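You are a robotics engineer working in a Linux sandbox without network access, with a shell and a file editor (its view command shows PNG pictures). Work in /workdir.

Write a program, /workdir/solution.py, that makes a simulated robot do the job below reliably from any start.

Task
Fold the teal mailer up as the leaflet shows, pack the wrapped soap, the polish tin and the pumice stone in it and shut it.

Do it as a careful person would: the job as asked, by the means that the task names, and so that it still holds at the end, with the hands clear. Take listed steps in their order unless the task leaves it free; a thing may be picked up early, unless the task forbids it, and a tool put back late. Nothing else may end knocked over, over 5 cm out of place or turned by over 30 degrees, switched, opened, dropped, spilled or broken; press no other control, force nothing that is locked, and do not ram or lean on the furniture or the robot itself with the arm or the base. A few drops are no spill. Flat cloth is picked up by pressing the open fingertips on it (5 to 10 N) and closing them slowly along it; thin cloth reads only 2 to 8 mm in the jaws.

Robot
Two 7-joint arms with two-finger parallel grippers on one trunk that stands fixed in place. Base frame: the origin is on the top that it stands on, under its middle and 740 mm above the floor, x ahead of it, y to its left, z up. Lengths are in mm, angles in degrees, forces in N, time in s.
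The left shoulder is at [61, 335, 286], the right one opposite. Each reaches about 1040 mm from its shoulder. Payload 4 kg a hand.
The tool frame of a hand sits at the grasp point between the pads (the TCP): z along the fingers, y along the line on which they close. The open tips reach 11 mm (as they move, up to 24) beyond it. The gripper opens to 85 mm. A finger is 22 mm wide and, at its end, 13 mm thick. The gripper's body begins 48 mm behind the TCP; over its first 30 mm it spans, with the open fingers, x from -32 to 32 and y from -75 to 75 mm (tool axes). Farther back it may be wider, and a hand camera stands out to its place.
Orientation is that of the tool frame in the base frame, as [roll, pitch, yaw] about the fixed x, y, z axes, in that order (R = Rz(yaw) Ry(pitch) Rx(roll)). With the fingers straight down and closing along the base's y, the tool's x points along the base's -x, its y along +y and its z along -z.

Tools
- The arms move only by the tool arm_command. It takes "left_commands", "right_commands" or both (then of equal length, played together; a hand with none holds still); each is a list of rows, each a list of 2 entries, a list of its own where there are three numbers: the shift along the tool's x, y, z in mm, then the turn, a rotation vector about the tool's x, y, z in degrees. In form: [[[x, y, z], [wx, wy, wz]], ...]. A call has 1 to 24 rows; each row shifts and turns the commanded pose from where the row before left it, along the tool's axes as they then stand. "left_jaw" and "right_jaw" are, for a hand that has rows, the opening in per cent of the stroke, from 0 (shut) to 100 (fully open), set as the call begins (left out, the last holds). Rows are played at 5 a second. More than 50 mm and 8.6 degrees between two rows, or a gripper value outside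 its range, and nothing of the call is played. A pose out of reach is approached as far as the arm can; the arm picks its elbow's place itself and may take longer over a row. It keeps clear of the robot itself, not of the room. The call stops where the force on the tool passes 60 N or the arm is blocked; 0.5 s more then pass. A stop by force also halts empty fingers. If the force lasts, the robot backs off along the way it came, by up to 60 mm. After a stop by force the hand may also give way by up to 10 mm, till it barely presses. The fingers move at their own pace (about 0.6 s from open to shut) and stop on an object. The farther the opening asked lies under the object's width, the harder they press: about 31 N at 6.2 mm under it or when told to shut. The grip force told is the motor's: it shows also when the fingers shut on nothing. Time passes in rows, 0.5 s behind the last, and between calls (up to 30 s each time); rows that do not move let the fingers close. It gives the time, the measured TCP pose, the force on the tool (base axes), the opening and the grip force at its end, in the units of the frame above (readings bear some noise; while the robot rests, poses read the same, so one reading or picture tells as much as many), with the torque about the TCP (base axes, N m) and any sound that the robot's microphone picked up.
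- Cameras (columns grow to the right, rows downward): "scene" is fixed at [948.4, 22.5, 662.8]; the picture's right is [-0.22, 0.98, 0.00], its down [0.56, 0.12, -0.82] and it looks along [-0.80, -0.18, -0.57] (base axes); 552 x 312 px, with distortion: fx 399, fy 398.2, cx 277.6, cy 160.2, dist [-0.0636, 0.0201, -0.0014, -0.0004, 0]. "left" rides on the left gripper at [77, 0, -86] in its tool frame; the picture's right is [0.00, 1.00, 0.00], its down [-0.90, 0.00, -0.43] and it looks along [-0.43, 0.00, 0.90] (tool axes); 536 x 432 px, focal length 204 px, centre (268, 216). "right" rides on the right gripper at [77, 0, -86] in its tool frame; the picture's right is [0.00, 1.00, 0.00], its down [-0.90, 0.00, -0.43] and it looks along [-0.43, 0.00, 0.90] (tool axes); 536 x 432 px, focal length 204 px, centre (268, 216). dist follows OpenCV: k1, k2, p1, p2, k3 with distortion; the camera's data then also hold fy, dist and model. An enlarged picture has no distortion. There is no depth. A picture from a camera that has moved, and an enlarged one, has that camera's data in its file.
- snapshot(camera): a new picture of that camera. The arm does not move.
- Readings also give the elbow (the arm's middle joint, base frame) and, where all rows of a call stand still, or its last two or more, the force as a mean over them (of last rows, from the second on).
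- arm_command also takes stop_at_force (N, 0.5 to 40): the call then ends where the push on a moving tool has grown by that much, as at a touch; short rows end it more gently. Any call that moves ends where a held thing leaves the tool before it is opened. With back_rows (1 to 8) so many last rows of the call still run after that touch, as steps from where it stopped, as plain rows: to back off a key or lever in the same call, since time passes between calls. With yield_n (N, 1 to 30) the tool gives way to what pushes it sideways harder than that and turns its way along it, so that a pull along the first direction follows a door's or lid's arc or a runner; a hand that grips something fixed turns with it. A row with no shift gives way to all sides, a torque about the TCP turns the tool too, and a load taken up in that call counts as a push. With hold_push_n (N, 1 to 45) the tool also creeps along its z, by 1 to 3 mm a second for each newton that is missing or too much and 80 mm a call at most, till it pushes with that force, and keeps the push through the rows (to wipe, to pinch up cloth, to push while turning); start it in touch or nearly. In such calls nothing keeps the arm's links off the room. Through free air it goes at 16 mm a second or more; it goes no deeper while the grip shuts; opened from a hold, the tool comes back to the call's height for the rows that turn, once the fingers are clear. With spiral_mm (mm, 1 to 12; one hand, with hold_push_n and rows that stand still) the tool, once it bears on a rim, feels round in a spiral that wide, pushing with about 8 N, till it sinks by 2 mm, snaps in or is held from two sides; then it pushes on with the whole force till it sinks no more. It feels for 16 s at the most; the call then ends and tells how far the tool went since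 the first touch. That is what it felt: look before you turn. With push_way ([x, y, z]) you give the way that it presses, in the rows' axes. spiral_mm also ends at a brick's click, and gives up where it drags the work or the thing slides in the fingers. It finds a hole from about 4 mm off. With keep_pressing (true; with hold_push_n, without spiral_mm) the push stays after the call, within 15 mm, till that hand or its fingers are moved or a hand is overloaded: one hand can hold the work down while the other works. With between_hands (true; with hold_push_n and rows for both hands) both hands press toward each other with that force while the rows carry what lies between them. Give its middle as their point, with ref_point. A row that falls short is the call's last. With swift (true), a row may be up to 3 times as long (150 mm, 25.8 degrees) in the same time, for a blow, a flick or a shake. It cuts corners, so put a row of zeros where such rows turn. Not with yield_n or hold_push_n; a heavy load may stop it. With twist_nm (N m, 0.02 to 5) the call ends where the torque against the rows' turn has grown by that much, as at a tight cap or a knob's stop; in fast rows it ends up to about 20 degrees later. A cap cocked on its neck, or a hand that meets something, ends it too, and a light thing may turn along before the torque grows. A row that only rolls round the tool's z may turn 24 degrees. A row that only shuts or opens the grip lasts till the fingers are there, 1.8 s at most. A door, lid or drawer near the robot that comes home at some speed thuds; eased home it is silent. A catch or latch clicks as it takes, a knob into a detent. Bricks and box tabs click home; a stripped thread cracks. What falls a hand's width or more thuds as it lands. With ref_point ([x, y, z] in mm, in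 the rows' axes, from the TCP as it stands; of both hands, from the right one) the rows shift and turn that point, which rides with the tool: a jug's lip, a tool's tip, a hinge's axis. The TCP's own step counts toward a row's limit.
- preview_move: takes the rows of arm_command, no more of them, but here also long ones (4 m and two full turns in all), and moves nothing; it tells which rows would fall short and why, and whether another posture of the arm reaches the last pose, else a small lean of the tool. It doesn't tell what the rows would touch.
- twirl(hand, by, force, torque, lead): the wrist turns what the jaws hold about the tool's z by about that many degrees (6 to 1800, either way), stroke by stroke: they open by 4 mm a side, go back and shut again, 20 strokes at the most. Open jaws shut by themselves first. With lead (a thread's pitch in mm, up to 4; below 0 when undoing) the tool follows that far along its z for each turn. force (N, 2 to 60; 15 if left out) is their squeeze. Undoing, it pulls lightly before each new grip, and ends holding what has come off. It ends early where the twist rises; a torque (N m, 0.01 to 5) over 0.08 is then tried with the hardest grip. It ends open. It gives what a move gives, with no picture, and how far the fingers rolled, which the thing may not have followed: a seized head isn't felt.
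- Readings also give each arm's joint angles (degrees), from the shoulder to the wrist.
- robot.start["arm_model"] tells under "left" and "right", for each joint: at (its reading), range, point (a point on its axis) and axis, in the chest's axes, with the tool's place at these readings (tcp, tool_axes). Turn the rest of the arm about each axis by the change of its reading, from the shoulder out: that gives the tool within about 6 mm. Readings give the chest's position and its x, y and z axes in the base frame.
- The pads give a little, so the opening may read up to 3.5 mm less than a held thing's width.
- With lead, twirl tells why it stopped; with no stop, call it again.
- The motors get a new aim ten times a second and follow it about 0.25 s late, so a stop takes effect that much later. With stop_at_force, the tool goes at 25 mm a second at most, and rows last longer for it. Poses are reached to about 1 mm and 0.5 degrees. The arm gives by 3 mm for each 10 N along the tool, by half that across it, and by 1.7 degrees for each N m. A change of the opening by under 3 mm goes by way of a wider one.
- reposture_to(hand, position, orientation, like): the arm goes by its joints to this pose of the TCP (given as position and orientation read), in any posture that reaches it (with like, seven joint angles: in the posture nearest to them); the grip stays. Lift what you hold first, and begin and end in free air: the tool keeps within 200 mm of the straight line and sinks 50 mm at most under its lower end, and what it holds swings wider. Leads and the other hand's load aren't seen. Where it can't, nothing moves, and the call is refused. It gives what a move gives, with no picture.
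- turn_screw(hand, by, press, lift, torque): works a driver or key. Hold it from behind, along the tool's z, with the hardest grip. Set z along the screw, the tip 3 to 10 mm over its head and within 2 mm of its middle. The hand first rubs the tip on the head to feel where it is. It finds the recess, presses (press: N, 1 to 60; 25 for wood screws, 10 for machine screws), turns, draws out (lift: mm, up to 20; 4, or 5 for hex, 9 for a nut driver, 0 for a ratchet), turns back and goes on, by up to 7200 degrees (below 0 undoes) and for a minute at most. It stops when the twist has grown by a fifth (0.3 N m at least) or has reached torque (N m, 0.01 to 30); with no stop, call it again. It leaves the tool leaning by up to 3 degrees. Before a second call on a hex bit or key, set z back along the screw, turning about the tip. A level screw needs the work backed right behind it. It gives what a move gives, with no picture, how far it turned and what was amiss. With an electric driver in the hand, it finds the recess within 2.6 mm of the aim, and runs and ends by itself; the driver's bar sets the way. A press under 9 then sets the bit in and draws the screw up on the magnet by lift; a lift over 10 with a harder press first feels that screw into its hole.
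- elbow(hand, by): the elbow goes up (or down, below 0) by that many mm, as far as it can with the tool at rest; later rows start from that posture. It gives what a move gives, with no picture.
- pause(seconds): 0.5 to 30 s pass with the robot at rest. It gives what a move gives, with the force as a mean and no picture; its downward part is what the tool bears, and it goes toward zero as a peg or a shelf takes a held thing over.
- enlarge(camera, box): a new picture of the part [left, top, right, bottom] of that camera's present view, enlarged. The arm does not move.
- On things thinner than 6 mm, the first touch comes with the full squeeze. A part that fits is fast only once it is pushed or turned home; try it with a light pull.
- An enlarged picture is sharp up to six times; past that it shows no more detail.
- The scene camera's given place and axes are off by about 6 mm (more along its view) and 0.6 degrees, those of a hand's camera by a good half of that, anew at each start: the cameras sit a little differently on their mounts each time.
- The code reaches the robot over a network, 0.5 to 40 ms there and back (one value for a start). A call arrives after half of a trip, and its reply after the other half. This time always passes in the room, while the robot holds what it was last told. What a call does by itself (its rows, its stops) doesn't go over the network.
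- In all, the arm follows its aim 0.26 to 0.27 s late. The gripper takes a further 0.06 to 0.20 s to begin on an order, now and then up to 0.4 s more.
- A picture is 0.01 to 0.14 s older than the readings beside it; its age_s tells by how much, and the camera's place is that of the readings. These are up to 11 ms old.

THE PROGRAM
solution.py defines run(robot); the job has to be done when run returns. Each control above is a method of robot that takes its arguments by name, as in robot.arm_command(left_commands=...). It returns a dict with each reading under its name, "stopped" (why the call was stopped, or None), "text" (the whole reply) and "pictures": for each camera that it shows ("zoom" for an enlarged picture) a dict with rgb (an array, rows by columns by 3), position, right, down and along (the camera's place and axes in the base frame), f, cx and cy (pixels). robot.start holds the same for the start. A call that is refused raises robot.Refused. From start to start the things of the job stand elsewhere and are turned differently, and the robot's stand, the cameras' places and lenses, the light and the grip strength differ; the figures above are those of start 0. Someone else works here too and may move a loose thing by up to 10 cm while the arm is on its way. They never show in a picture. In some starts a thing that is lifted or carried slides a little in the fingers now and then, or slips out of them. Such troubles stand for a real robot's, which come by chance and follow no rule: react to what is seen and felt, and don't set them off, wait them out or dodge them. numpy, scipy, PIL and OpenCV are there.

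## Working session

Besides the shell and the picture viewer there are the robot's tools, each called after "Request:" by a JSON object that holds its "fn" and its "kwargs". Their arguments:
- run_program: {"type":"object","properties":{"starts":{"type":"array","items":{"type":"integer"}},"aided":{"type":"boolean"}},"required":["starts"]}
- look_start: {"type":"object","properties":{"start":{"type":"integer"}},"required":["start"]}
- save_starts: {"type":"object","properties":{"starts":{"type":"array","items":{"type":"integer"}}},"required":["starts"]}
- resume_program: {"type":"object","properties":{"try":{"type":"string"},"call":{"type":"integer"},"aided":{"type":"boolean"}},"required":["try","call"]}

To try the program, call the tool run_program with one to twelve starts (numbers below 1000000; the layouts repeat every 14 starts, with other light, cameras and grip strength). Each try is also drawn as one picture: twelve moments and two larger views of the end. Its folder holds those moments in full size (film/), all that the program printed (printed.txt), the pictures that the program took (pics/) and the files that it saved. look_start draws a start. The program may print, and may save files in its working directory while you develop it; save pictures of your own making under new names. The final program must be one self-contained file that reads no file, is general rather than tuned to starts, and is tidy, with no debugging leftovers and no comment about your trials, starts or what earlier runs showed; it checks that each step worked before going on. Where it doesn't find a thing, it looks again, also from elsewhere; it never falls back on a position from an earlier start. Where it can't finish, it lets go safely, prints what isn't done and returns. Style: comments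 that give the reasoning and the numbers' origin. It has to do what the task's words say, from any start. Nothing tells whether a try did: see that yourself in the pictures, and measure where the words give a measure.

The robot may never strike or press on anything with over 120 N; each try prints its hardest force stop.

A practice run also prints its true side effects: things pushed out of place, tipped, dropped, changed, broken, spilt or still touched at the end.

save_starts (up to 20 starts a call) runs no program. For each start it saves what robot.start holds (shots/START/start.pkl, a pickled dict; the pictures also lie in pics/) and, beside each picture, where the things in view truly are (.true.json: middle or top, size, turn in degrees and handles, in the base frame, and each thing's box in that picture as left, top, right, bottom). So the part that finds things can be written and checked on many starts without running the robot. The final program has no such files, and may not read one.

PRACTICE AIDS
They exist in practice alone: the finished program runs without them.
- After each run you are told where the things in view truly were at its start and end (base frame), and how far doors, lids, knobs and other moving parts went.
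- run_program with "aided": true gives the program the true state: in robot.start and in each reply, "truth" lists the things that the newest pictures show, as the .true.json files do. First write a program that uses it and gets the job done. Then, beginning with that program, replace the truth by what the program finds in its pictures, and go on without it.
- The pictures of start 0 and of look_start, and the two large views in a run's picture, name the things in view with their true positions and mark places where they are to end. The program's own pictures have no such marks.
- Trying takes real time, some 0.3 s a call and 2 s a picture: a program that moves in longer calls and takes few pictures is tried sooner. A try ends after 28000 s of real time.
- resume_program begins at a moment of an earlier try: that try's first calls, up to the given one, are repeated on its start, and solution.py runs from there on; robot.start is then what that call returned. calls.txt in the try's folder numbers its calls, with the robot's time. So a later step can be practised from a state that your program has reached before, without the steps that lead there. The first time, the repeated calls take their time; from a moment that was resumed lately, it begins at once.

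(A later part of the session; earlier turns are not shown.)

```bash
cd /workdir; cat s/plan.py s/watch.py
```

```text
# ----------------------------------------------------------------- planning
# What hands and card keep clear of: its height, the least margin, the margin beyond that which costs nothing, and
# the cost of coming closer than the least. The neighbours' boards are low, but rods up to 150 mm stand on them.
# Goods that are in the way can be set aside.
OBSTACLES = {
    "feet": (350, 8, 25, np.inf), "mast": (900, 8, 25, np.inf), "mast's foot": (95, 5, 20, np.inf),
    "leaflets": (450, 5, 20, np.inf), "boards": (35, 3, 15, np.inf), "rods": (165, 0, 25, 1.5),
    **{name: (18, 3, 12, 1.2) for name in THINGS},
}
TOP, LEAST, AMPLE, PRICE = np.array(list(OBSTACLES.values()), np.float32).T
LOAD = np.array([(-50, 50, -30, 30, -5, 45)])  # any of the goods in the jaws, as a box in the tool frame


def shortfall(margin, ample):
    """The cost of a margin: none if it is ample, 1 at 0, endless below."""
    return np.where(margin < 0, np.inf, np.maximum(0, 1 - margin / ample) ** 2)


def crowding(margins):
    return np.where(margins < 0, PRICE, np.minimum(PRICE / 2, 1) * np.maximum(0, 1 - margins / AMPLE) ** 2).sum(-1)


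def lowest(points):
    """All obstacles stand on the bench, so that only the lowest point over each spot counts."""
    return thinned(points[np.argsort(points[:, 2])], (10, 10, 1e4))


def stacked(poses):
    return np.array([p for p, _ in poses]), np.array([R for _, R in poses])


def arm_gap(a, b):
    """The distance between the middles of two arms, less their 50 mm radius. The grippers are left to hand_gap."""
    apart = size(a[..., :, None, :] - b[..., None, :, :])
    apart[..., -3:, -3:] = np.inf
    return apart.min((-1, -2)) - 100


def hand_gap(a, a_width, b, b_width):
    if size((a[0] - 80 * a[1][:, 2]) - (b[0] - 80 * b[1][:, 2])) > 290:
        return 30
    return min(gap(a, hull(a_width), skin(b, b_width)), gap(b, hull(b_width), skin(a, a_width)))


class Option:
    """One way for a hand to do a step. Each frame is a pose on the work, the opening, and the folds that it makes.

    The first frame is in free air. `grip` names the hold that the option takes, if any."""

    def __init__(self, frames, cost=0, choice=None, grip=None):
        self.frames, self.cost, self.choice, self.grip = frames, np.full(2, 1.0) * cost, choice, grip
        self.p, self.R = stacked([frame[0] for frame in frames])

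    def cloud(self):
        return lowest(np.vstack([skin(pose, width) for pose, width, _ in self.frames]))

    def at(self, places):
        return spread(places, self.p), spins(places)[:, None] @ self.R

    def poses(self, frame):
        return [frame.pose(pose) for pose, _, _ in self.frames]


def options(frames, cost, grip=lambda c: None, **choices):
    """An option for each combination of the choices; its frames, cost and grip are functions of the combination."""
    combinations = [SimpleNamespace(**dict(zip(choices, values))) for values in itertools.product(*choices.values())]
    return [Option(frames(c), cost(c), c, grip(c)) for c in combinations]


class Space:
    """What stands where, and which places, poses and paths have room."""

    def __init__(self, rig):
        self.rig, self.M, self.folds, self.things = rig, None, {}, {}
        self.grips, self.loaded, self.tried = dict.fromkeys(HANDS), None, []
        self.normal, self.edge, self.bare = U, np.inf, None
        self.beside = np.full(BENCH.shape + (len(OBSTACLES),), 999, np.float32)
        plate = np.maximum(MAST_PLATE[0, 0:4:2] - BENCH.xy, BENCH.xy - MAST_PLATE[0, 1:4:2]).max(-1)
        self.mark("feet", np.min([size(BENCH.xy - s[:2]) for s in rig.shoulder.values()], 0) - 50)
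        self.mark("mast", size(BENCH.xy) - 28)
        self.mark("mast's foot", np.minimum(size(BENCH.xy) - 52, plate))
        # Until the bench has been looked at, the hands stay high and ahead.
        self.mark("leaflets", BENCH.xy[..., 0] - 90)
        self.mark("rods", -1)

    def mark(self, name, distance):
        self.beside[..., list(OBSTACLES).index(name)] = distance

    def note(self, name, frame):
        """Notes where one of the goods lies; None while it is held or packed."""
        self.things[name] = frame
        self.mark(name, footprint(name, frame.inv(lifted(BENCH.xy, 0))) if frame else 999)

    def depth(self, points):
        """How far in from the bench's edge."""
        return self.edge - points[..., :2] @ self.normal[:2]

    def margins(self, points):
        return np.maximum(BENCH.read(self.beside, points), np.float32(points[..., 2:]) - TOP).min(-2, initial=999) - LEAST

    def card_margins(self, places, points):
        flat, raised = (self.margins(spread(places, lowest(points[(points[:, 2] < 6) == low]))) for low in (True, False))
        flat[:, :3] = np.maximum(flat[:, :3], AMPLE[:3] / 2)  # flat card slides under the robot's feet
        return np.minimum(flat, raised)

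    def arm(self, hand, p, R):
        return links(self.rig.shoulder[hand], p, R)

    def arm_margins(self, hand, p, R):
        """From the arm's limits, and between its links and the mast."""
        return np.stack([slack(self.rig.shoulder[hand], p, R), size(self.arm(hand, p, R)[..., :2]).min(-1) - 80], -1)

    def rate(self, option, places):
        """What an option costs each hand at each place, from the arm's limits and from what stands around."""
        p, R = option.at(places)
        costs = np.array([shortfall(self.arm_margins(hand, p, R).min(1), 30).sum(1) for hand in HANDS])
        some = np.isfinite(costs).any(0)
        costs[:, some] += crowding(self.margins(spread(places[some], option.cloud)))
        return costs + option.cost[:, None]

    def regrasp(self, option):
        return np.array([0.25 * bool(option.grip and option.grip != self.grips[hand]) for hand in HANDS])[:, None]

    def places(self):
        """Where the mailer may be brought, cheapest first, with the cost of that. The flat blank can't be turned."""
        if self.folds.get("front", 0) < 45:
            places = self.M.row + table(range(-150, 151, 15), range(-150, 151, 15), [0])
            costs = 0.8 + self.M.off(places) / 200
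        else:
            depth, along, turn = table(range(20, 220, 13), range(-480, 481, 24), range(-60, 61, 15)).T
            centres = np.outer(self.edge - depth, self.normal) + np.outer(along, np.cross(Z, self.normal))
            places = np.column_stack([centres[:, :2], bearing(self.normal) + 90 + turn])
            costs = 0.35 + self.M.off(places) / 700
        return places[np.argsort(costs)], np.sort(costs)

    def choose(self, works, holds, give=5, overhang=0, shared=None, spacing=0, reluctance=0):
        """The cheapest place of the mailer, hand, working option and holding option.

        The hand's body may push flaps aside by `give` mm, and the floor may jut over the bench's edge by `overhang`.
        The hold lasts for the first `shared` frames; `spacing` is the cost of a mm in u between the hands."""
        rest = card(self.folds)
        moved = [state[size(state - rest) > 4] for state in (card({**self.folds, **folds}) for _, _, folds in works[0].frames)]
        moving, held = thinned(np.vstack(moved), 6), thinned(np.vstack([rest, *moved[:shared]]), 6)

        @functools.cache
        def fitting(option):
            """What it costs on the card itself."""
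            if option in works:
                gaps = [gap(pose, hull(width)[FINGERS:], card({**self.folds, **folds})) + give for pose, width, folds in option.frames]
                return shortfall(min(gaps) - 1.5, 5 + give) + 0.5 * self.tried.count(option.choice)
            return shortfall(gap(option.frames[-1][0], hull(option.frames[-1][1])[FINGERS:], held) - 1.5, 5)

        @functools.cache
        def together(work, hold):
            least = 30
            for pose, width, _ in sorted(work.frames[:shared], key=lambda frame: size(frame[0][0] - hold.p[-1]))[:5]:
                least = min(least, hand_gap(pose, width, *hold.frames[-1][:2])) if least > 6 else least
            return shortfall(least - 6, 20) + spacing * abs(work.p[0, 0] - hold.p[-1, 0])

        def rated(group, places, limit):
            costs = np.full((len(group), 2, len(places)), np.inf)
            for i, option in enumerate(group):
                if option.cost.min() < limit:
                    costs[i] = self.rate(option, places) + self.regrasp(option)
                    costs[i] += fitting(option) if costs[i].min() < limit else np.inf
            return costs

        best = SimpleNamespace(cost=np.inf)
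        cheapest = sum(min(option.cost.min() for option in group) for group in (works, holds) if group)
        places, moves = self.places()
        batches = [(self.M.row, np.zeros(1))] + [(places[i:i + 400], moves[i:i + 400] + reluctance) for i in range(0, len(places), 400)]
        for places, base in batches:
            if base[0] + cheapest > best.cost - 0.15:
                break
            stays, support = base[0] == 0, self.depth(spread(places, CORNERS["floor"])).min(1) + overhang - 8
            base = base + shortfall(support, 14) + crowding(self.card_margins(places, moving if stays else np.vstack([rest, moving])))
            places, base = (values[base + cheapest < best.cost] for values in (places, base))
            if not len(places):
                continue
            limit = best.cost - base.min()
            work_costs = rated(works, places, limit) + base
            hold_costs = rated(holds, places, best.cost - work_costs.min())[:, ::-1] if holds and work_costs.min() < best.cost else 0 * base[None, None]
            bounds = work_costs.min(0) + hold_costs.min(0)
            for h, i in zip(*np.unravel_index(np.argsort(bounds, None)[:40], bounds.shape)):
                if bounds[h, i] >= best.cost:
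                    break
                hand, place = HANDS[h], self.M if stays else Frame(*places[i])
                if not holds:
                    best = SimpleNamespace(cost=bounds[h, i], place=place, hand=hand, work=works[work_costs[:, h, i].argmin()], hold=None)
                    break
                costs = work_costs[:, h, i, None] + hold_costs[:, h, i]
                for w, k in zip(*np.unravel_index(np.argsort(costs, None)[:300], costs.shape)):
                    if costs[w, k] >= best.cost:
                        break
                    cost = costs[w, k] + together(works[w], holds[k])
                    if cost < best.cost:
                        mine, theirs = self.arm(hand, *works[w].at(place.row)), self.arm(other(hand), *holds[k].at(place.row))
                        cost += shortfall(arm_gap(mine[0, :shared], theirs[0, -1]).min() - 10, 50)
                    if cost < best.cost:
                        best = SimpleNamespace(cost=cost, place=place, hand=hand, work=works[w], hold=holds[k])
        if best.cost == np.inf:
            raise Failed("there is no room for it")
        best.moving = moving
        return best

    def free(self, hand, path, width):
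        """Whether a hand gets along a path in free air. Near its ends it may be as close to things as it is there."""
        rig, partner = self.rig, other(hand)
        poses = [rig.aim[hand]] + between(rig.aim[hand], path, 30, 10)
        p, R = stacked(poses)
        boxes = np.vstack([hull(width), LOAD]) if self.loaded == hand else hull(width)
        points = np.vstack([skin_at(round(width)), *points_on(boxes[-1:])])

        def kept(margins, ample):
            margins = np.reshape(margins, (len(p), -1))
            near = [margins[end] - 2 + np.maximum(0, size(p - p[end]) - 100)[:, None] / 4 for end in (0, -1)]
            return (margins >= np.minimum(ample, np.minimum(*near))).all()

        if not (kept(self.arm_margins(hand, p, R), 5) and kept(self.margins(points @ R.transpose(0, 2, 1) + p[:, None]), 12)
                and kept(arm_gap(self.arm(hand, p, R), self.arm(partner, *rig.aim[partner])), 15)
                and (self.loaded != hand or kept(self.depth(p), 25))):
            return False
        cardboard = self.M.out(card(self.folds)) if self.M else np.zeros((0, 3))
        return kept([(gap(pose, boxes, cardboard), hand_gap(pose, width, rig.aim[partner], rig.width(partner))) for pose in poses], 15)

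    def ways(self, hand, goal):
        """Paths to a pose: draw back, swing round the shoulder at some height, come in."""
        foot = self.rig.shoulder[hand] * (1, 1, 0)

        def raised(pose, height, backward):
            way = -pose[1][:, 2] if backward else Z
            return shifted(pose, way * max(0, height - pose[0][2]) / way[2])

        def polar(pose):
            p, R = pose
            around, camera = bearing(p - foot), bearing(R[:, 0] - R[:, 2] * R[2, 0] / (R[2, 2] - 1))
            lean = Rotation.from_matrix(R @ tool(camera).T).as_rotvec()
            return np.array([around, size((p - foot)[:2]), p[2], wrap(camera - around), *lean])

        yield [goal]
        for bulge, height, back, into in itertools.product((0, 80, -70, 170), (130, 190, 250, 320), (1, 0), (1, 0)):
            a, b = raised(self.rig.aim[hand], height, back), raised(goal, height, into)
            if not bulge:
                yield [a, b, goal]
            swing = []
            for share in (0.2, 0.4, 0.6, 0.8):
                around, far, z, turn, *lean = polar(a) + share * (polar(b) - polar(a))
                swing.append((foot + heading(around) * (far + bulge * sn(180 * share)) + Z * z,
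                              Rotation.from_rotvec(lean).as_matrix() @ tool(around + turn)))
            yield [a, *swing, b, goal]

    def travel(self, hand, poses, width=None):
        """Takes a hand through free air to the first of some poses, in a posture from which it can follow the rest."""
        rig = self.rig
        widest = rig.width(hand) if width is None else width
        paths = (path for path in self.ways(hand, poses[0]) if self.free(hand, path, widest))
        for path in itertools.islice(paths, 5):
            if rig.reaches(hand, path + poses[1:]):
                rig.move({hand: path}, jaws=None if width is None else {hand: width})
                return rig.settle(hand)
            rig.call("elbow", hand=hand, by=300)
        raise Failed(f"the {hand} hand finds no way")

    def go_to_best(self, hand, places, height, costs):
        """Takes a hand, upright and at that height, to the cheapest of some places that it finds a way to."""
        upright = Option([((Z * height, tool(0)), 85, {})])
        costs = costs + self.rate(upright, places)[HANDS.index(hand)]
        for _ in range(4):
            i = costs.argmin()
            if costs[i] == np.inf:
                break
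            try:
                return self.travel(hand, upright.poses(Frame(*places[i])))
            except Failed:
                costs[Frame(*places[i]).off(places) < 90] = np.inf
        raise Failed(f"the {hand} hand finds no free place")

    def make_way(self, hand, poses, room=190):
        """Parks a hand, unless it is clear of the poses that the other one is about to take."""
        rig, partner = self.rig, other(hand)
        p, R = stacked([rig.aim[partner]] + between(rig.aim[partner], poses, 60, 30))
        theirs = cKDTree(np.vstack([p, *self.arm(partner, p, R)]))

        def distance(p, R):
            return theirs.query(np.concatenate([p[:, None], self.arm(hand, p, R)[:, 4:]], 1))[0].min(1)

        if distance(*stacked([rig.aim[hand]]))[0] > room and rig.aim[hand][0][2] > 100:
            return
        around, far, turn = table(range(-75, 76, 15), (320, 400, 480), (-60, 0, 60)).T
        places = np.column_stack([rig.shoulder[hand][:2] + np.column_stack([far * cs(around), far * sn(around)]), around + turn])
        p = lifted(places[:, :2], 270)
        costs = 6 * np.maximum(0, 1 - distance(p, spins(places) @ tool(0)) / (room + 70)) + Frame(*rig.aim[hand][0][:2], 0).off(places * (1, 1, 0)) / 900
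        self.go_to_best(hand, places, 270, costs + abs(wrap(places[:, 2] - bearing(rig.aim[hand][1][:, 0]))) / 900)


# ------------------------------------------------------------------ looking
class Watch(Space):
    """Keeps what is known of the mailer and the goods up to date."""

    def __init__(self, rig):
        super().__init__(rig)
        self.mounts, self.tints, self.views = {camera: np.zeros(6) for camera in (*HANDS, "scene")}, {}, []
        self.scene, self.near, self.locked = self.view("scene", rig.robot.start["pictures"]["scene"]), None, set()

    def view(self, camera, picture):
        return View(camera, picture, self.mounts[camera], self.rig.parts(camera))

    def snap(self, camera):
        return self.view(camera, self.rig.robot.snapshot(camera=camera)["pictures"][camera])

    def zoom(self, point, mm):
        """The scene camera's picture of so many mm round a point."""
        shape = np.array(self.scene.teal.shape[::-1])
        half = np.minimum(shape / 2, shape / shape[1] * mm * self.scene.f[0] / max(1, self.scene.depth(point)))
        middle = np.clip(self.scene.project(point), half, shape - half)
        box = np.concatenate([middle - half, middle + half]).astype(int).tolist()
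        return self.view("scene", self.rig.robot.enlarge(camera="scene", box=box)["pictures"]["zoom"])

    def peer(self, hand, target, turn, height):
        """A picture of a point, from as near as the hand gets to that side of it (0 is the far one)."""
        azimuth = bearing(target - self.rig.shoulder[hand]) + turn
        ideal = Frame(*(target + heading(azimuth) * (height - 130) / 2)[:2], azimuth)
        places = ideal.row + table(range(-300, 301, 30), range(-300, 301, 30), (-20, 0, 20))
        costs = ideal.off(places) / 200
        best = Frame(*places[(costs + self.rate(Option([((Z * height, tool(0)), 85, {})]), places)[HANDS.index(hand)]).argmin()])
        self.make_way(other(hand), [best.pose((Z * height, tool(0)))])
        self.go_to_best(hand, places, height, costs)
        return self.snap(hand)

    def round_trip(self, target, height):
        """Pictures of a point from three sides by each hand, and from the scene camera."""
        views = []
        for hand, turn in itertools.product(HANDS, (80, 0, -80)):
            with contextlib.suppress(Failed):
                views.append(self.peer(hand, target, turn * (1 if hand == "left" else -1), height + abs(turn) * 0.7))
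        return views + [self.snap("scene")]

    def survey(self):
        """Finds the blank, calibrates the cameras on it, and charts the bench and the goods."""
        def most_teal():
            teal = ndimage.uniform_filter(blend(self.views, [view.teal for view in self.views], BENCH, 0)[0], 260 // BENCH.step)
            teal[BENCH.xy[..., 0] < 60] = 0  # the leaflet, which is teal too, stands behind the mast
            return lifted(BENCH.xy.reshape(-1, 2)[teal.argmax()] if teal.max() > 0.1 else (300, 0), 0)

        self.views += [self.snap(camera) for camera in self.mounts]
        self.rig.unwind()
        self.views += self.round_trip(most_teal(), 205)
        # The cameras' tolerances are the robot's data: along the view they are worse.
        mounts = [(mount, np.array([6, 6, 10, 0.6, 0.6, 0.6]) * (1 if camera == "scene" else 0.6)) for camera, mount in self.mounts.items()]
        M, _, share = fit(self.views[-7:], search(self.views[-7:], most_teal(), {}, 130, range(0, 360, 10))[0], {}, 12, mounts=mounts)
        if share < 0.7:
            self.views = []
            raise Failed("the flat blank was not found")
        self.M = M
        self.tints = {camera: bench_tint([view for view in self.views if view.camera == camera], M) for camera in self.mounts}
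        self.normal, self.edge, self.bare, taken = bench_layout(self.views, self.tints, M)
        # The goods lie within reach of the blank. The leaflets stand in a row, 470 mm from the edge, and lean back.
        self.near = (size(BENCH.xy - M.c[:2]) < 560) & (self.depth(BENCH.xy) > 15) & (self.depth(BENCH.xy) < 465)
        for name in THINGS:
            self.note(name, find(self.views, self.tints, name, BENCH, allowed=self.near)[0])
            its = footprint(name, self.things[name].inv(lifted(BENCH.xy, 0))) < 24
            taken, self.bare = taken & ~its, self.bare | its
        # A neighbour's board reaches to the back of the bench, also where the arms hide it.
        along = ((BENCH.xy @ np.cross(Z, self.normal)[:2] + 1200) / 6).astype(int)
        taken = ndimage.binary_opening(taken) & (self.depth(BENCH.xy) < 450)
        taken |= (np.bincount(along.ravel(), taken.ravel()) > 20)[along] & (self.depth(BENCH.xy) > 0)
        for name in ("boards", "rods"):
            self.mark(name, ndimage.distance_transform_edt(~taken) * BENCH.step - 2)
        self.mark("leaflets", 492 - self.depth(BENCH.xy))
        self.bare &= ~taken

    def look(self, *hands, states=({},)):
        """Fits the mailer to new pictures. `states` are the folds that it may have by now, the likeliest first."""
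        self.views = [self.snap(hand) for hand in hands] + [self.zoom(self.M.out((0, 40, 30)), 250)]

        def fitted(M, doubt):
            tried = [{**self.folds, **state} for state in states]
            folds = tried[np.argmin([mismatch(self.views, M, folds) + 0.3 * i for i, folds in enumerate(tried)])]
            return fit(self.views, M, folds, doubt, {name: 4 for name in folds if name not in self.locked})

        M, folds, share = fitted(self.M, 4)
        if share < 0.6:  # it may have been moved, by up to 100 mm
            guess = search(self.views, self.M.c, {**self.folds, **states[0]}, 132, self.M.yaw + np.arange(-40, 41, 8))[0]
            M, folds, share = max((M, folds, share), fitted(guess, 8), key=lambda result: result[2])
        if share < 0.3:
            raise Failed("the mailer is not to be made out")
        self.M, self.folds = M, folds
```

```bash
cd /workdir; cat s/handle.py
```

```text
# ---------------------------------------------------------- holding and moving
def moved(frame, by):
    return shifted(frame[0], np.asarray(by, float)), *frame[1:]


def presses(force, **choices):
    """Holds with the shut fingers standing on flat card."""
    def frames(c):
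        R = tool(c.camera, c.forward, c.side)
        on = tips_at((c.u, c.v, 3 - (SHUT @ R.T)[:, 2].min()), R, 0), 0, {}
        return [moved(on, 25 * Z), on]
    return options(frames, lambda c: (abs(c.forward) + abs(c.side)) / 100, lambda c: c, thickness=[0], force=[force], **choices)


def astride(c):
    """The frames that take a standing wall between the fingers, 35 mm deep."""
    R = tool(c.camera, c.forward, c.side)
    on = tips_at((c.u, c.v, 26 + 11 * abs(R[2, 0])), R, c.thickness)
    return [(shifted(on, -55 * R[:, 2]), 60, {}), (on, 60, {}), (on, c.thickness, {})]


def pinches(sides=(), frames=astride):
    """Holds on the front wall, and on the finished side walls."""
    def some(**choices):
        return options(frames, lambda c: (abs(c.forward) + abs(c.side)) / 100, lambda c: c, **choices)
    return (some(u=(-70, -35, 35, 70), v=[-56.5], camera=(0, 180), forward=[0], side=(0, -15, 15, -30, 30), thickness=[3], force=[15])
            + some(u=[s * 100.3 for s in sides], v=(0, -20), camera=[-90], forward=(0, 15, 30), side=[0], thickness=[10], force=[20]))


def grasp(pitch, width, z=7):
    """In a thing's own frame: the fingers across it, their tips at that height once they are shut on it."""
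    R = tool(0, 0, pitch)
    return tips_at((0, 0, 9), R, width)[0] + R[:, 2] * (9 - z - 11 * abs(R[2, 0])) / -R[2, 2], R


class Handler(Watch):
    """Takes holds, and moves the mailer and the goods about."""

    def follow(self, hand, frames, mm, deg=3, **how):
        return self.rig.move({hand: [self.M.pose(frame[0]) for frame in frames]}, mm, deg, **how)

    def sides(self):
        return [s for s in (1, -1) if ("inner", s) in self.locked]

    def let_go(self, *hands):
        for hand in hands:
            grip, self.grips[hand] = self.grips[hand], None
            if grip and grip.thickness:
                self.rig.bear(hand, 0)
                self.rig.jaws(hand, 44, 2)
                self.rig.shift(hand, -60 * self.rig.aim[hand][1][:, 2], mm=20)
            elif grip:
                self.rig.shift(hand, 45 * Z, mm=15)

    def approach(self, hand, poses, width=None):
        """Takes a hand to the first of some poses, with the other one out of their way unless it holds the mailer."""
        if self.grips[other(hand)]:
            return self.travel(hand, poses, width)
        self.make_way(other(hand), poses)
        try:
            self.travel(hand, poses, width)
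        except Failed:
            self.make_way(other(hand), poses, room=330)
            self.travel(hand, poses, width)

    def hover(self, hand, option):
        """Brings a hand to an option's first frame and looks from there. False if the mailer is not where it was."""
        before = self.M
        self.approach(hand, option.poses(before), option.frames[0][1])
        self.look(hand)
        return before.off(self.M.row)[0] < 14

    def take(self, hand, option):
        """Takes an option's hold, unless the hand has it."""
        rig, grip = self.rig, option.grip
        if self.grips[hand] != grip:
            self.let_go(hand)
            if not self.hover(hand, option):
                return False
            self.grips[hand] = grip
            self.follow(hand, option.frames[:2], 15 if grip.thickness else 6)
            if grip.thickness:
                rig.jaws(hand, 0, 4)
        if grip.thickness and not 0.45 * grip.thickness < rig.width(hand) < grip.thickness + 2.5:
            raise Failed("the wall is not between the fingers")
        return True

    def route(self, goal, wish):
        """The first leg of the best way for the mailer to a place: cost, places, hand and hold. Another hand may do the second."""
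        rest, flat = card(self.folds), self.folds.get("front", 0) < 45
        holds = presses(30, u=(-60, 0, 60), v=[0], camera=(0, -90, 180, 90), forward=(0, 25), side=(-25, 0, 25)) if flat else pinches(self.sides())
        holds = [o for o in holds if gap(o.frames[-1][0], hull(60)[FINGERS:], rest) > 3]

        def hindrance(places):
            margins = self.card_margins(places, rest)
            return np.where((margins < np.minimum(0, margins[0] - 2)).any(0), PRICE, 0).sum()

        def leg(start, end):
            places = start.toward(end)
            costs = np.array([self.rate(o, places).max(1) + (start is self.M) * self.regrasp(o)[:, 0]
                              - 0.25 * np.array([end is goal and wish == (hand, o.grip) for hand in HANDS]) for o in holds])
            k, h = np.unravel_index(costs.argmin(), costs.shape)
            return SimpleNamespace(cost=costs[k, h] + hindrance(places), places=places, hand=HANDS[h], hold=holds[k])

        best = leg(self.M, goal)
        if best.cost > 1.2:
            places = self.places()[0]
            places = places[np.minimum(self.M.off(places), goal.off(places)) > 45]
            stops = (Frame(*row) for row in places[np.argsort(self.M.off(places) + goal.off(places))][:1500:3])
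            stops = (stop for stop in stops if hindrance(self.M.toward(stop)) + hindrance(stop.toward(goal)) < best.cost - 0.5)
            for stop in itertools.islice(stops, 25):
                first = leg(self.M, stop)
                first.cost += 0.5 + leg(stop, goal).cost if first.cost < best.cost else 0
                best = min(best, first, key=lambda way: way.cost)
        if best.cost == np.inf:
            raise Failed("the mailer can't be brought to its place")
        return best

    def bring(self, leg):
        rig, hand, goal = self.rig, leg.hand, Frame(*leg.places[-1])
        self.let_go(other(hand))
        if not self.take(hand, leg.hold):
            return
        if leg.hold.grip.thickness:
            rig.bear(hand, 0)
            held = self.M.local(rig.aim[hand])
            path = [shifted(Frame(*row).pose(held), 3 * Z) for row in self.M.toward(goal)] + [goal.pose(held)]
        else:  # Flat card follows the fingers that press on it by a good half of their way.
            rig.bear(hand, leg.hold.grip.force)
            path = [shifted(rig.aim[hand], (goal.c - self.M.c) * 1.7)]
        self.make_way(other(hand), path)
        rig.move({hand: path}, 14, 3)
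        self.M = goal
        if not leg.hold.grip.thickness:
            self.let_go(hand)
        self.look(hand)

    def prepare(self, works, holds=(), **how):
        """Plans a step, clears its place, brings the mailer there and holds it. Gives the working hand, which is ready, and its choice."""
        for turn in range(12):
            plan = self.choose(works, holds, reluctance=0.1 * turn, **how)
            hand, holder = plan.hand, other(plan.hand)
            used = [spread(plan.place.row, points)[0] for points in (plan.moving, plan.work.cloud, *([plan.hold.cloud] if holds else []))]
            leg = None if plan.place is self.M else self.route(plan.place, (hand, plan.work.grip) if plan.work.grip else (holder, holds and plan.hold.grip))
            if leg:
                used += list(spread(np.vstack([leg.places[1:], plan.place.row]), lowest(card(self.folds))))
            margins = dict(zip(OBSTACLES, self.margins(np.vstack(used))))
            blocking = min(THINGS, key=margins.get)
            if margins[blocking] < -2:
                self.set_aside(blocking, np.vstack(used))
            elif leg:
                self.bring(leg)
            else:
                self.attempted = plan.work.choice
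                self.let_go(*[h for h, option in ((hand, plan.work), (holder, plan.hold)) if not option or option.grip != self.grips[h]])
                if plan.work.grip:
                    ready = self.take(hand, plan.work) and self.rig.bear(hand, 0) is not None
                else:
                    ready = True
                if ready and holds:
                    ready = self.take(holder, plan.hold) and self.rig.bear(holder, plan.hold.grip.force) is not None
                if ready and (plan.work.grip or self.loaded or not holds or self.hover(hand, plan.work)):
                    return hand, plan.work.choice
        raise Failed("the mailer does not come to rest at a good place")

    # ---- the goods
    def picks(self, name, pitch):
        """The way to take a thing with the hand at that pitch, and the turns of its frame that look the same."""
        length, width, _ = THINGS[name]
        on = grasp(pitch, width), width + 22, {}
        return Option([moved(on, 95 * Z), on], abs(pitch) / 70), table([0], [0], range(0, 360, 180 if length > width else 30))

    def best_picks(self, name):
        """For each pitch, the cost for each hand and the frame that goes with it."""
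        frame, cardboard, found = self.things[name], self.M.out(card(self.folds)), {}
        self.note(name, None)
        for pitch in PITCHES:
            option, turns = self.picks(name, pitch)
            places = frame.row + turns
            costs = self.rate(option, places) + [shortfall(gap(option.poses(Frame(*row))[1], hull(option.frames[1][1])[FINGERS:], cardboard) - 2, 15)
                                                 for row in places]
            found[pitch] = costs.min(1), [Frame(*row) for row in places[costs.argmin(1)]]
        self.note(name, frame)
        return found

    def spot(self, name, views, centre, far):
        """Looks for a thing within `far` mm of a point."""
        frame, score = find(views, self.tints, name, Chart(centre, far + 64, 4), allowed=self.near & (size(BENCH.xy - centre[:2]) < far))
        if score > 0.35:
            self.note(name, frame)
        return score > 0.35

    def pick(self, name, hand, pitch):
        """Takes up a thing. False if it has been moved so far that this has to be planned anew."""
        rig, (length, width, _), option = self.rig, THINGS[name], self.picks(name, pitch)[0]
        aimed = self.best_picks(name)[pitch][1][HANDS.index(hand)]
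        self.let_go(*HANDS)
        self.approach(hand, option.poses(aimed), width + 22)
        for height, far in ((35, 140), (0, 30)):
            if not self.spot(name, [self.snap(hand)], aimed.c, far):
                self.seek(name)
                return False
            seen = self.things[name]
            seen = Frame(*seen.c[:2], aimed.yaw + (length > width) * wrap(2 * (seen.yaw - aimed.yaw)) / 2)
            if aimed.off(seen.row)[0] > 40:
                return False
            aimed, pose = seen, option.poses(seen)[1]
            rig.move({hand: [shifted(pose, Z * max(height, 22))]}, 20)
        if not rig.move({hand: [pose]}, 5, stop_at_force=10):
            raise Failed(f"the fingers came down on something at the {name}")
        rig.jaws(hand, 0, 4)
        self.note(name, None)
        self.loaded, self.last_seen = hand, (name, aimed)
        rig.shift(hand, 40 * Z, mm=12)
        self.check_load(name)
        return True

    def check_load(self, name):
        if not -7 < self.rig.width(self.loaded) - THINGS[name][1] < 5:
            raise Failed(f"the {name} is not between the fingers")

    def set_down(self, name, hand, pose):
        """Lowers a held thing till it touches or is at its pose, and opens the fingers."""
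        rig = self.rig
        rig.move({hand: [shifted(pose, 14 * Z)]}, 15)
        self.check_load(name)
        rig.move({hand: [pose]}, 4, stop_at_force=6)
        rig.jaws(hand, THINGS[name][1] + 8)
        self.loaded = None

    def seek(self, name):
        """Looks for a thing from all round its last place."""
        centre = self.things[name].c
        if not self.spot(name, self.round_trip(centre, 260), centre, 400):
            raise Failed(f"the {name} is not to be found")

    def set_aside(self, name, used):
        """Moves a thing to a free spot from which an upright hand can take it, away from the points that are `used`."""
        for _ in range(3):
            picks, frame, (length, width, _) = self.best_picks(name), self.things[name], THINGS[name]
            cardboard = self.M.out(lowest(card(self.folds)))
            used = np.vstack([used, cardboard])
            roomy = ndimage.distance_transform_edt(self.bare & self.near) * BENCH.step > length / 2 + 4
            spots = BENCH.xy[::6, ::6][roomy[::6, ::6]]
            places = (np.column_stack([spots, 0 * spots[:, 0]])[:, None] + table([0], [0], range(0, 360, 45))).reshape(-1, 3)
            self.note(name, None)
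            outline = lifted(along_outline(table((-0.5, 0.5), (-0.5, 0.5))[[0, 1, 3, 2]] * (length, width + 50), 15), 5)
            away = cKDTree(used[:, :2]).query(spread(places, outline)[..., :2])[0].min(1)
            margins = self.margins(spread(places, outline))
            base = shortfall(away - 15, 130) + shortfall(margins[:, -len(THINGS):].min(1), 30) + crowding(margins) + frame.off(places * (1, 1, 0)) / 2000
            places, base = places[base < 3], base[base < 3]
            base += self.rate(self.picks(name, 0)[0], places).min(0)
            costs = np.array([self.rate(self.picks(name, pitch)[0], places) + picks[pitch][0][:, None] + base for pitch in PITCHES])
            self.note(name, frame)
            if costs.min(initial=np.inf) == np.inf:
                break
            k, h, i = np.unravel_index(costs.argmin(), costs.shape)
            if self.pick(name, HANDS[h], PITCHES[k]):
                hand, poses = HANDS[h], self.picks(name, PITCHES[k])[0].poses(Frame(*places[i]))
                self.approach(hand, poses)
                self.set_down(name, hand, poses[1])
                self.note(name, Frame(*places[i]))
                return self.rig.move({hand: poses[:1]}, 20)
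        raise Failed(f"the {name} can't be set aside")


PITCHES = (0, -15, 15, -30, 30, -42, 42)
```

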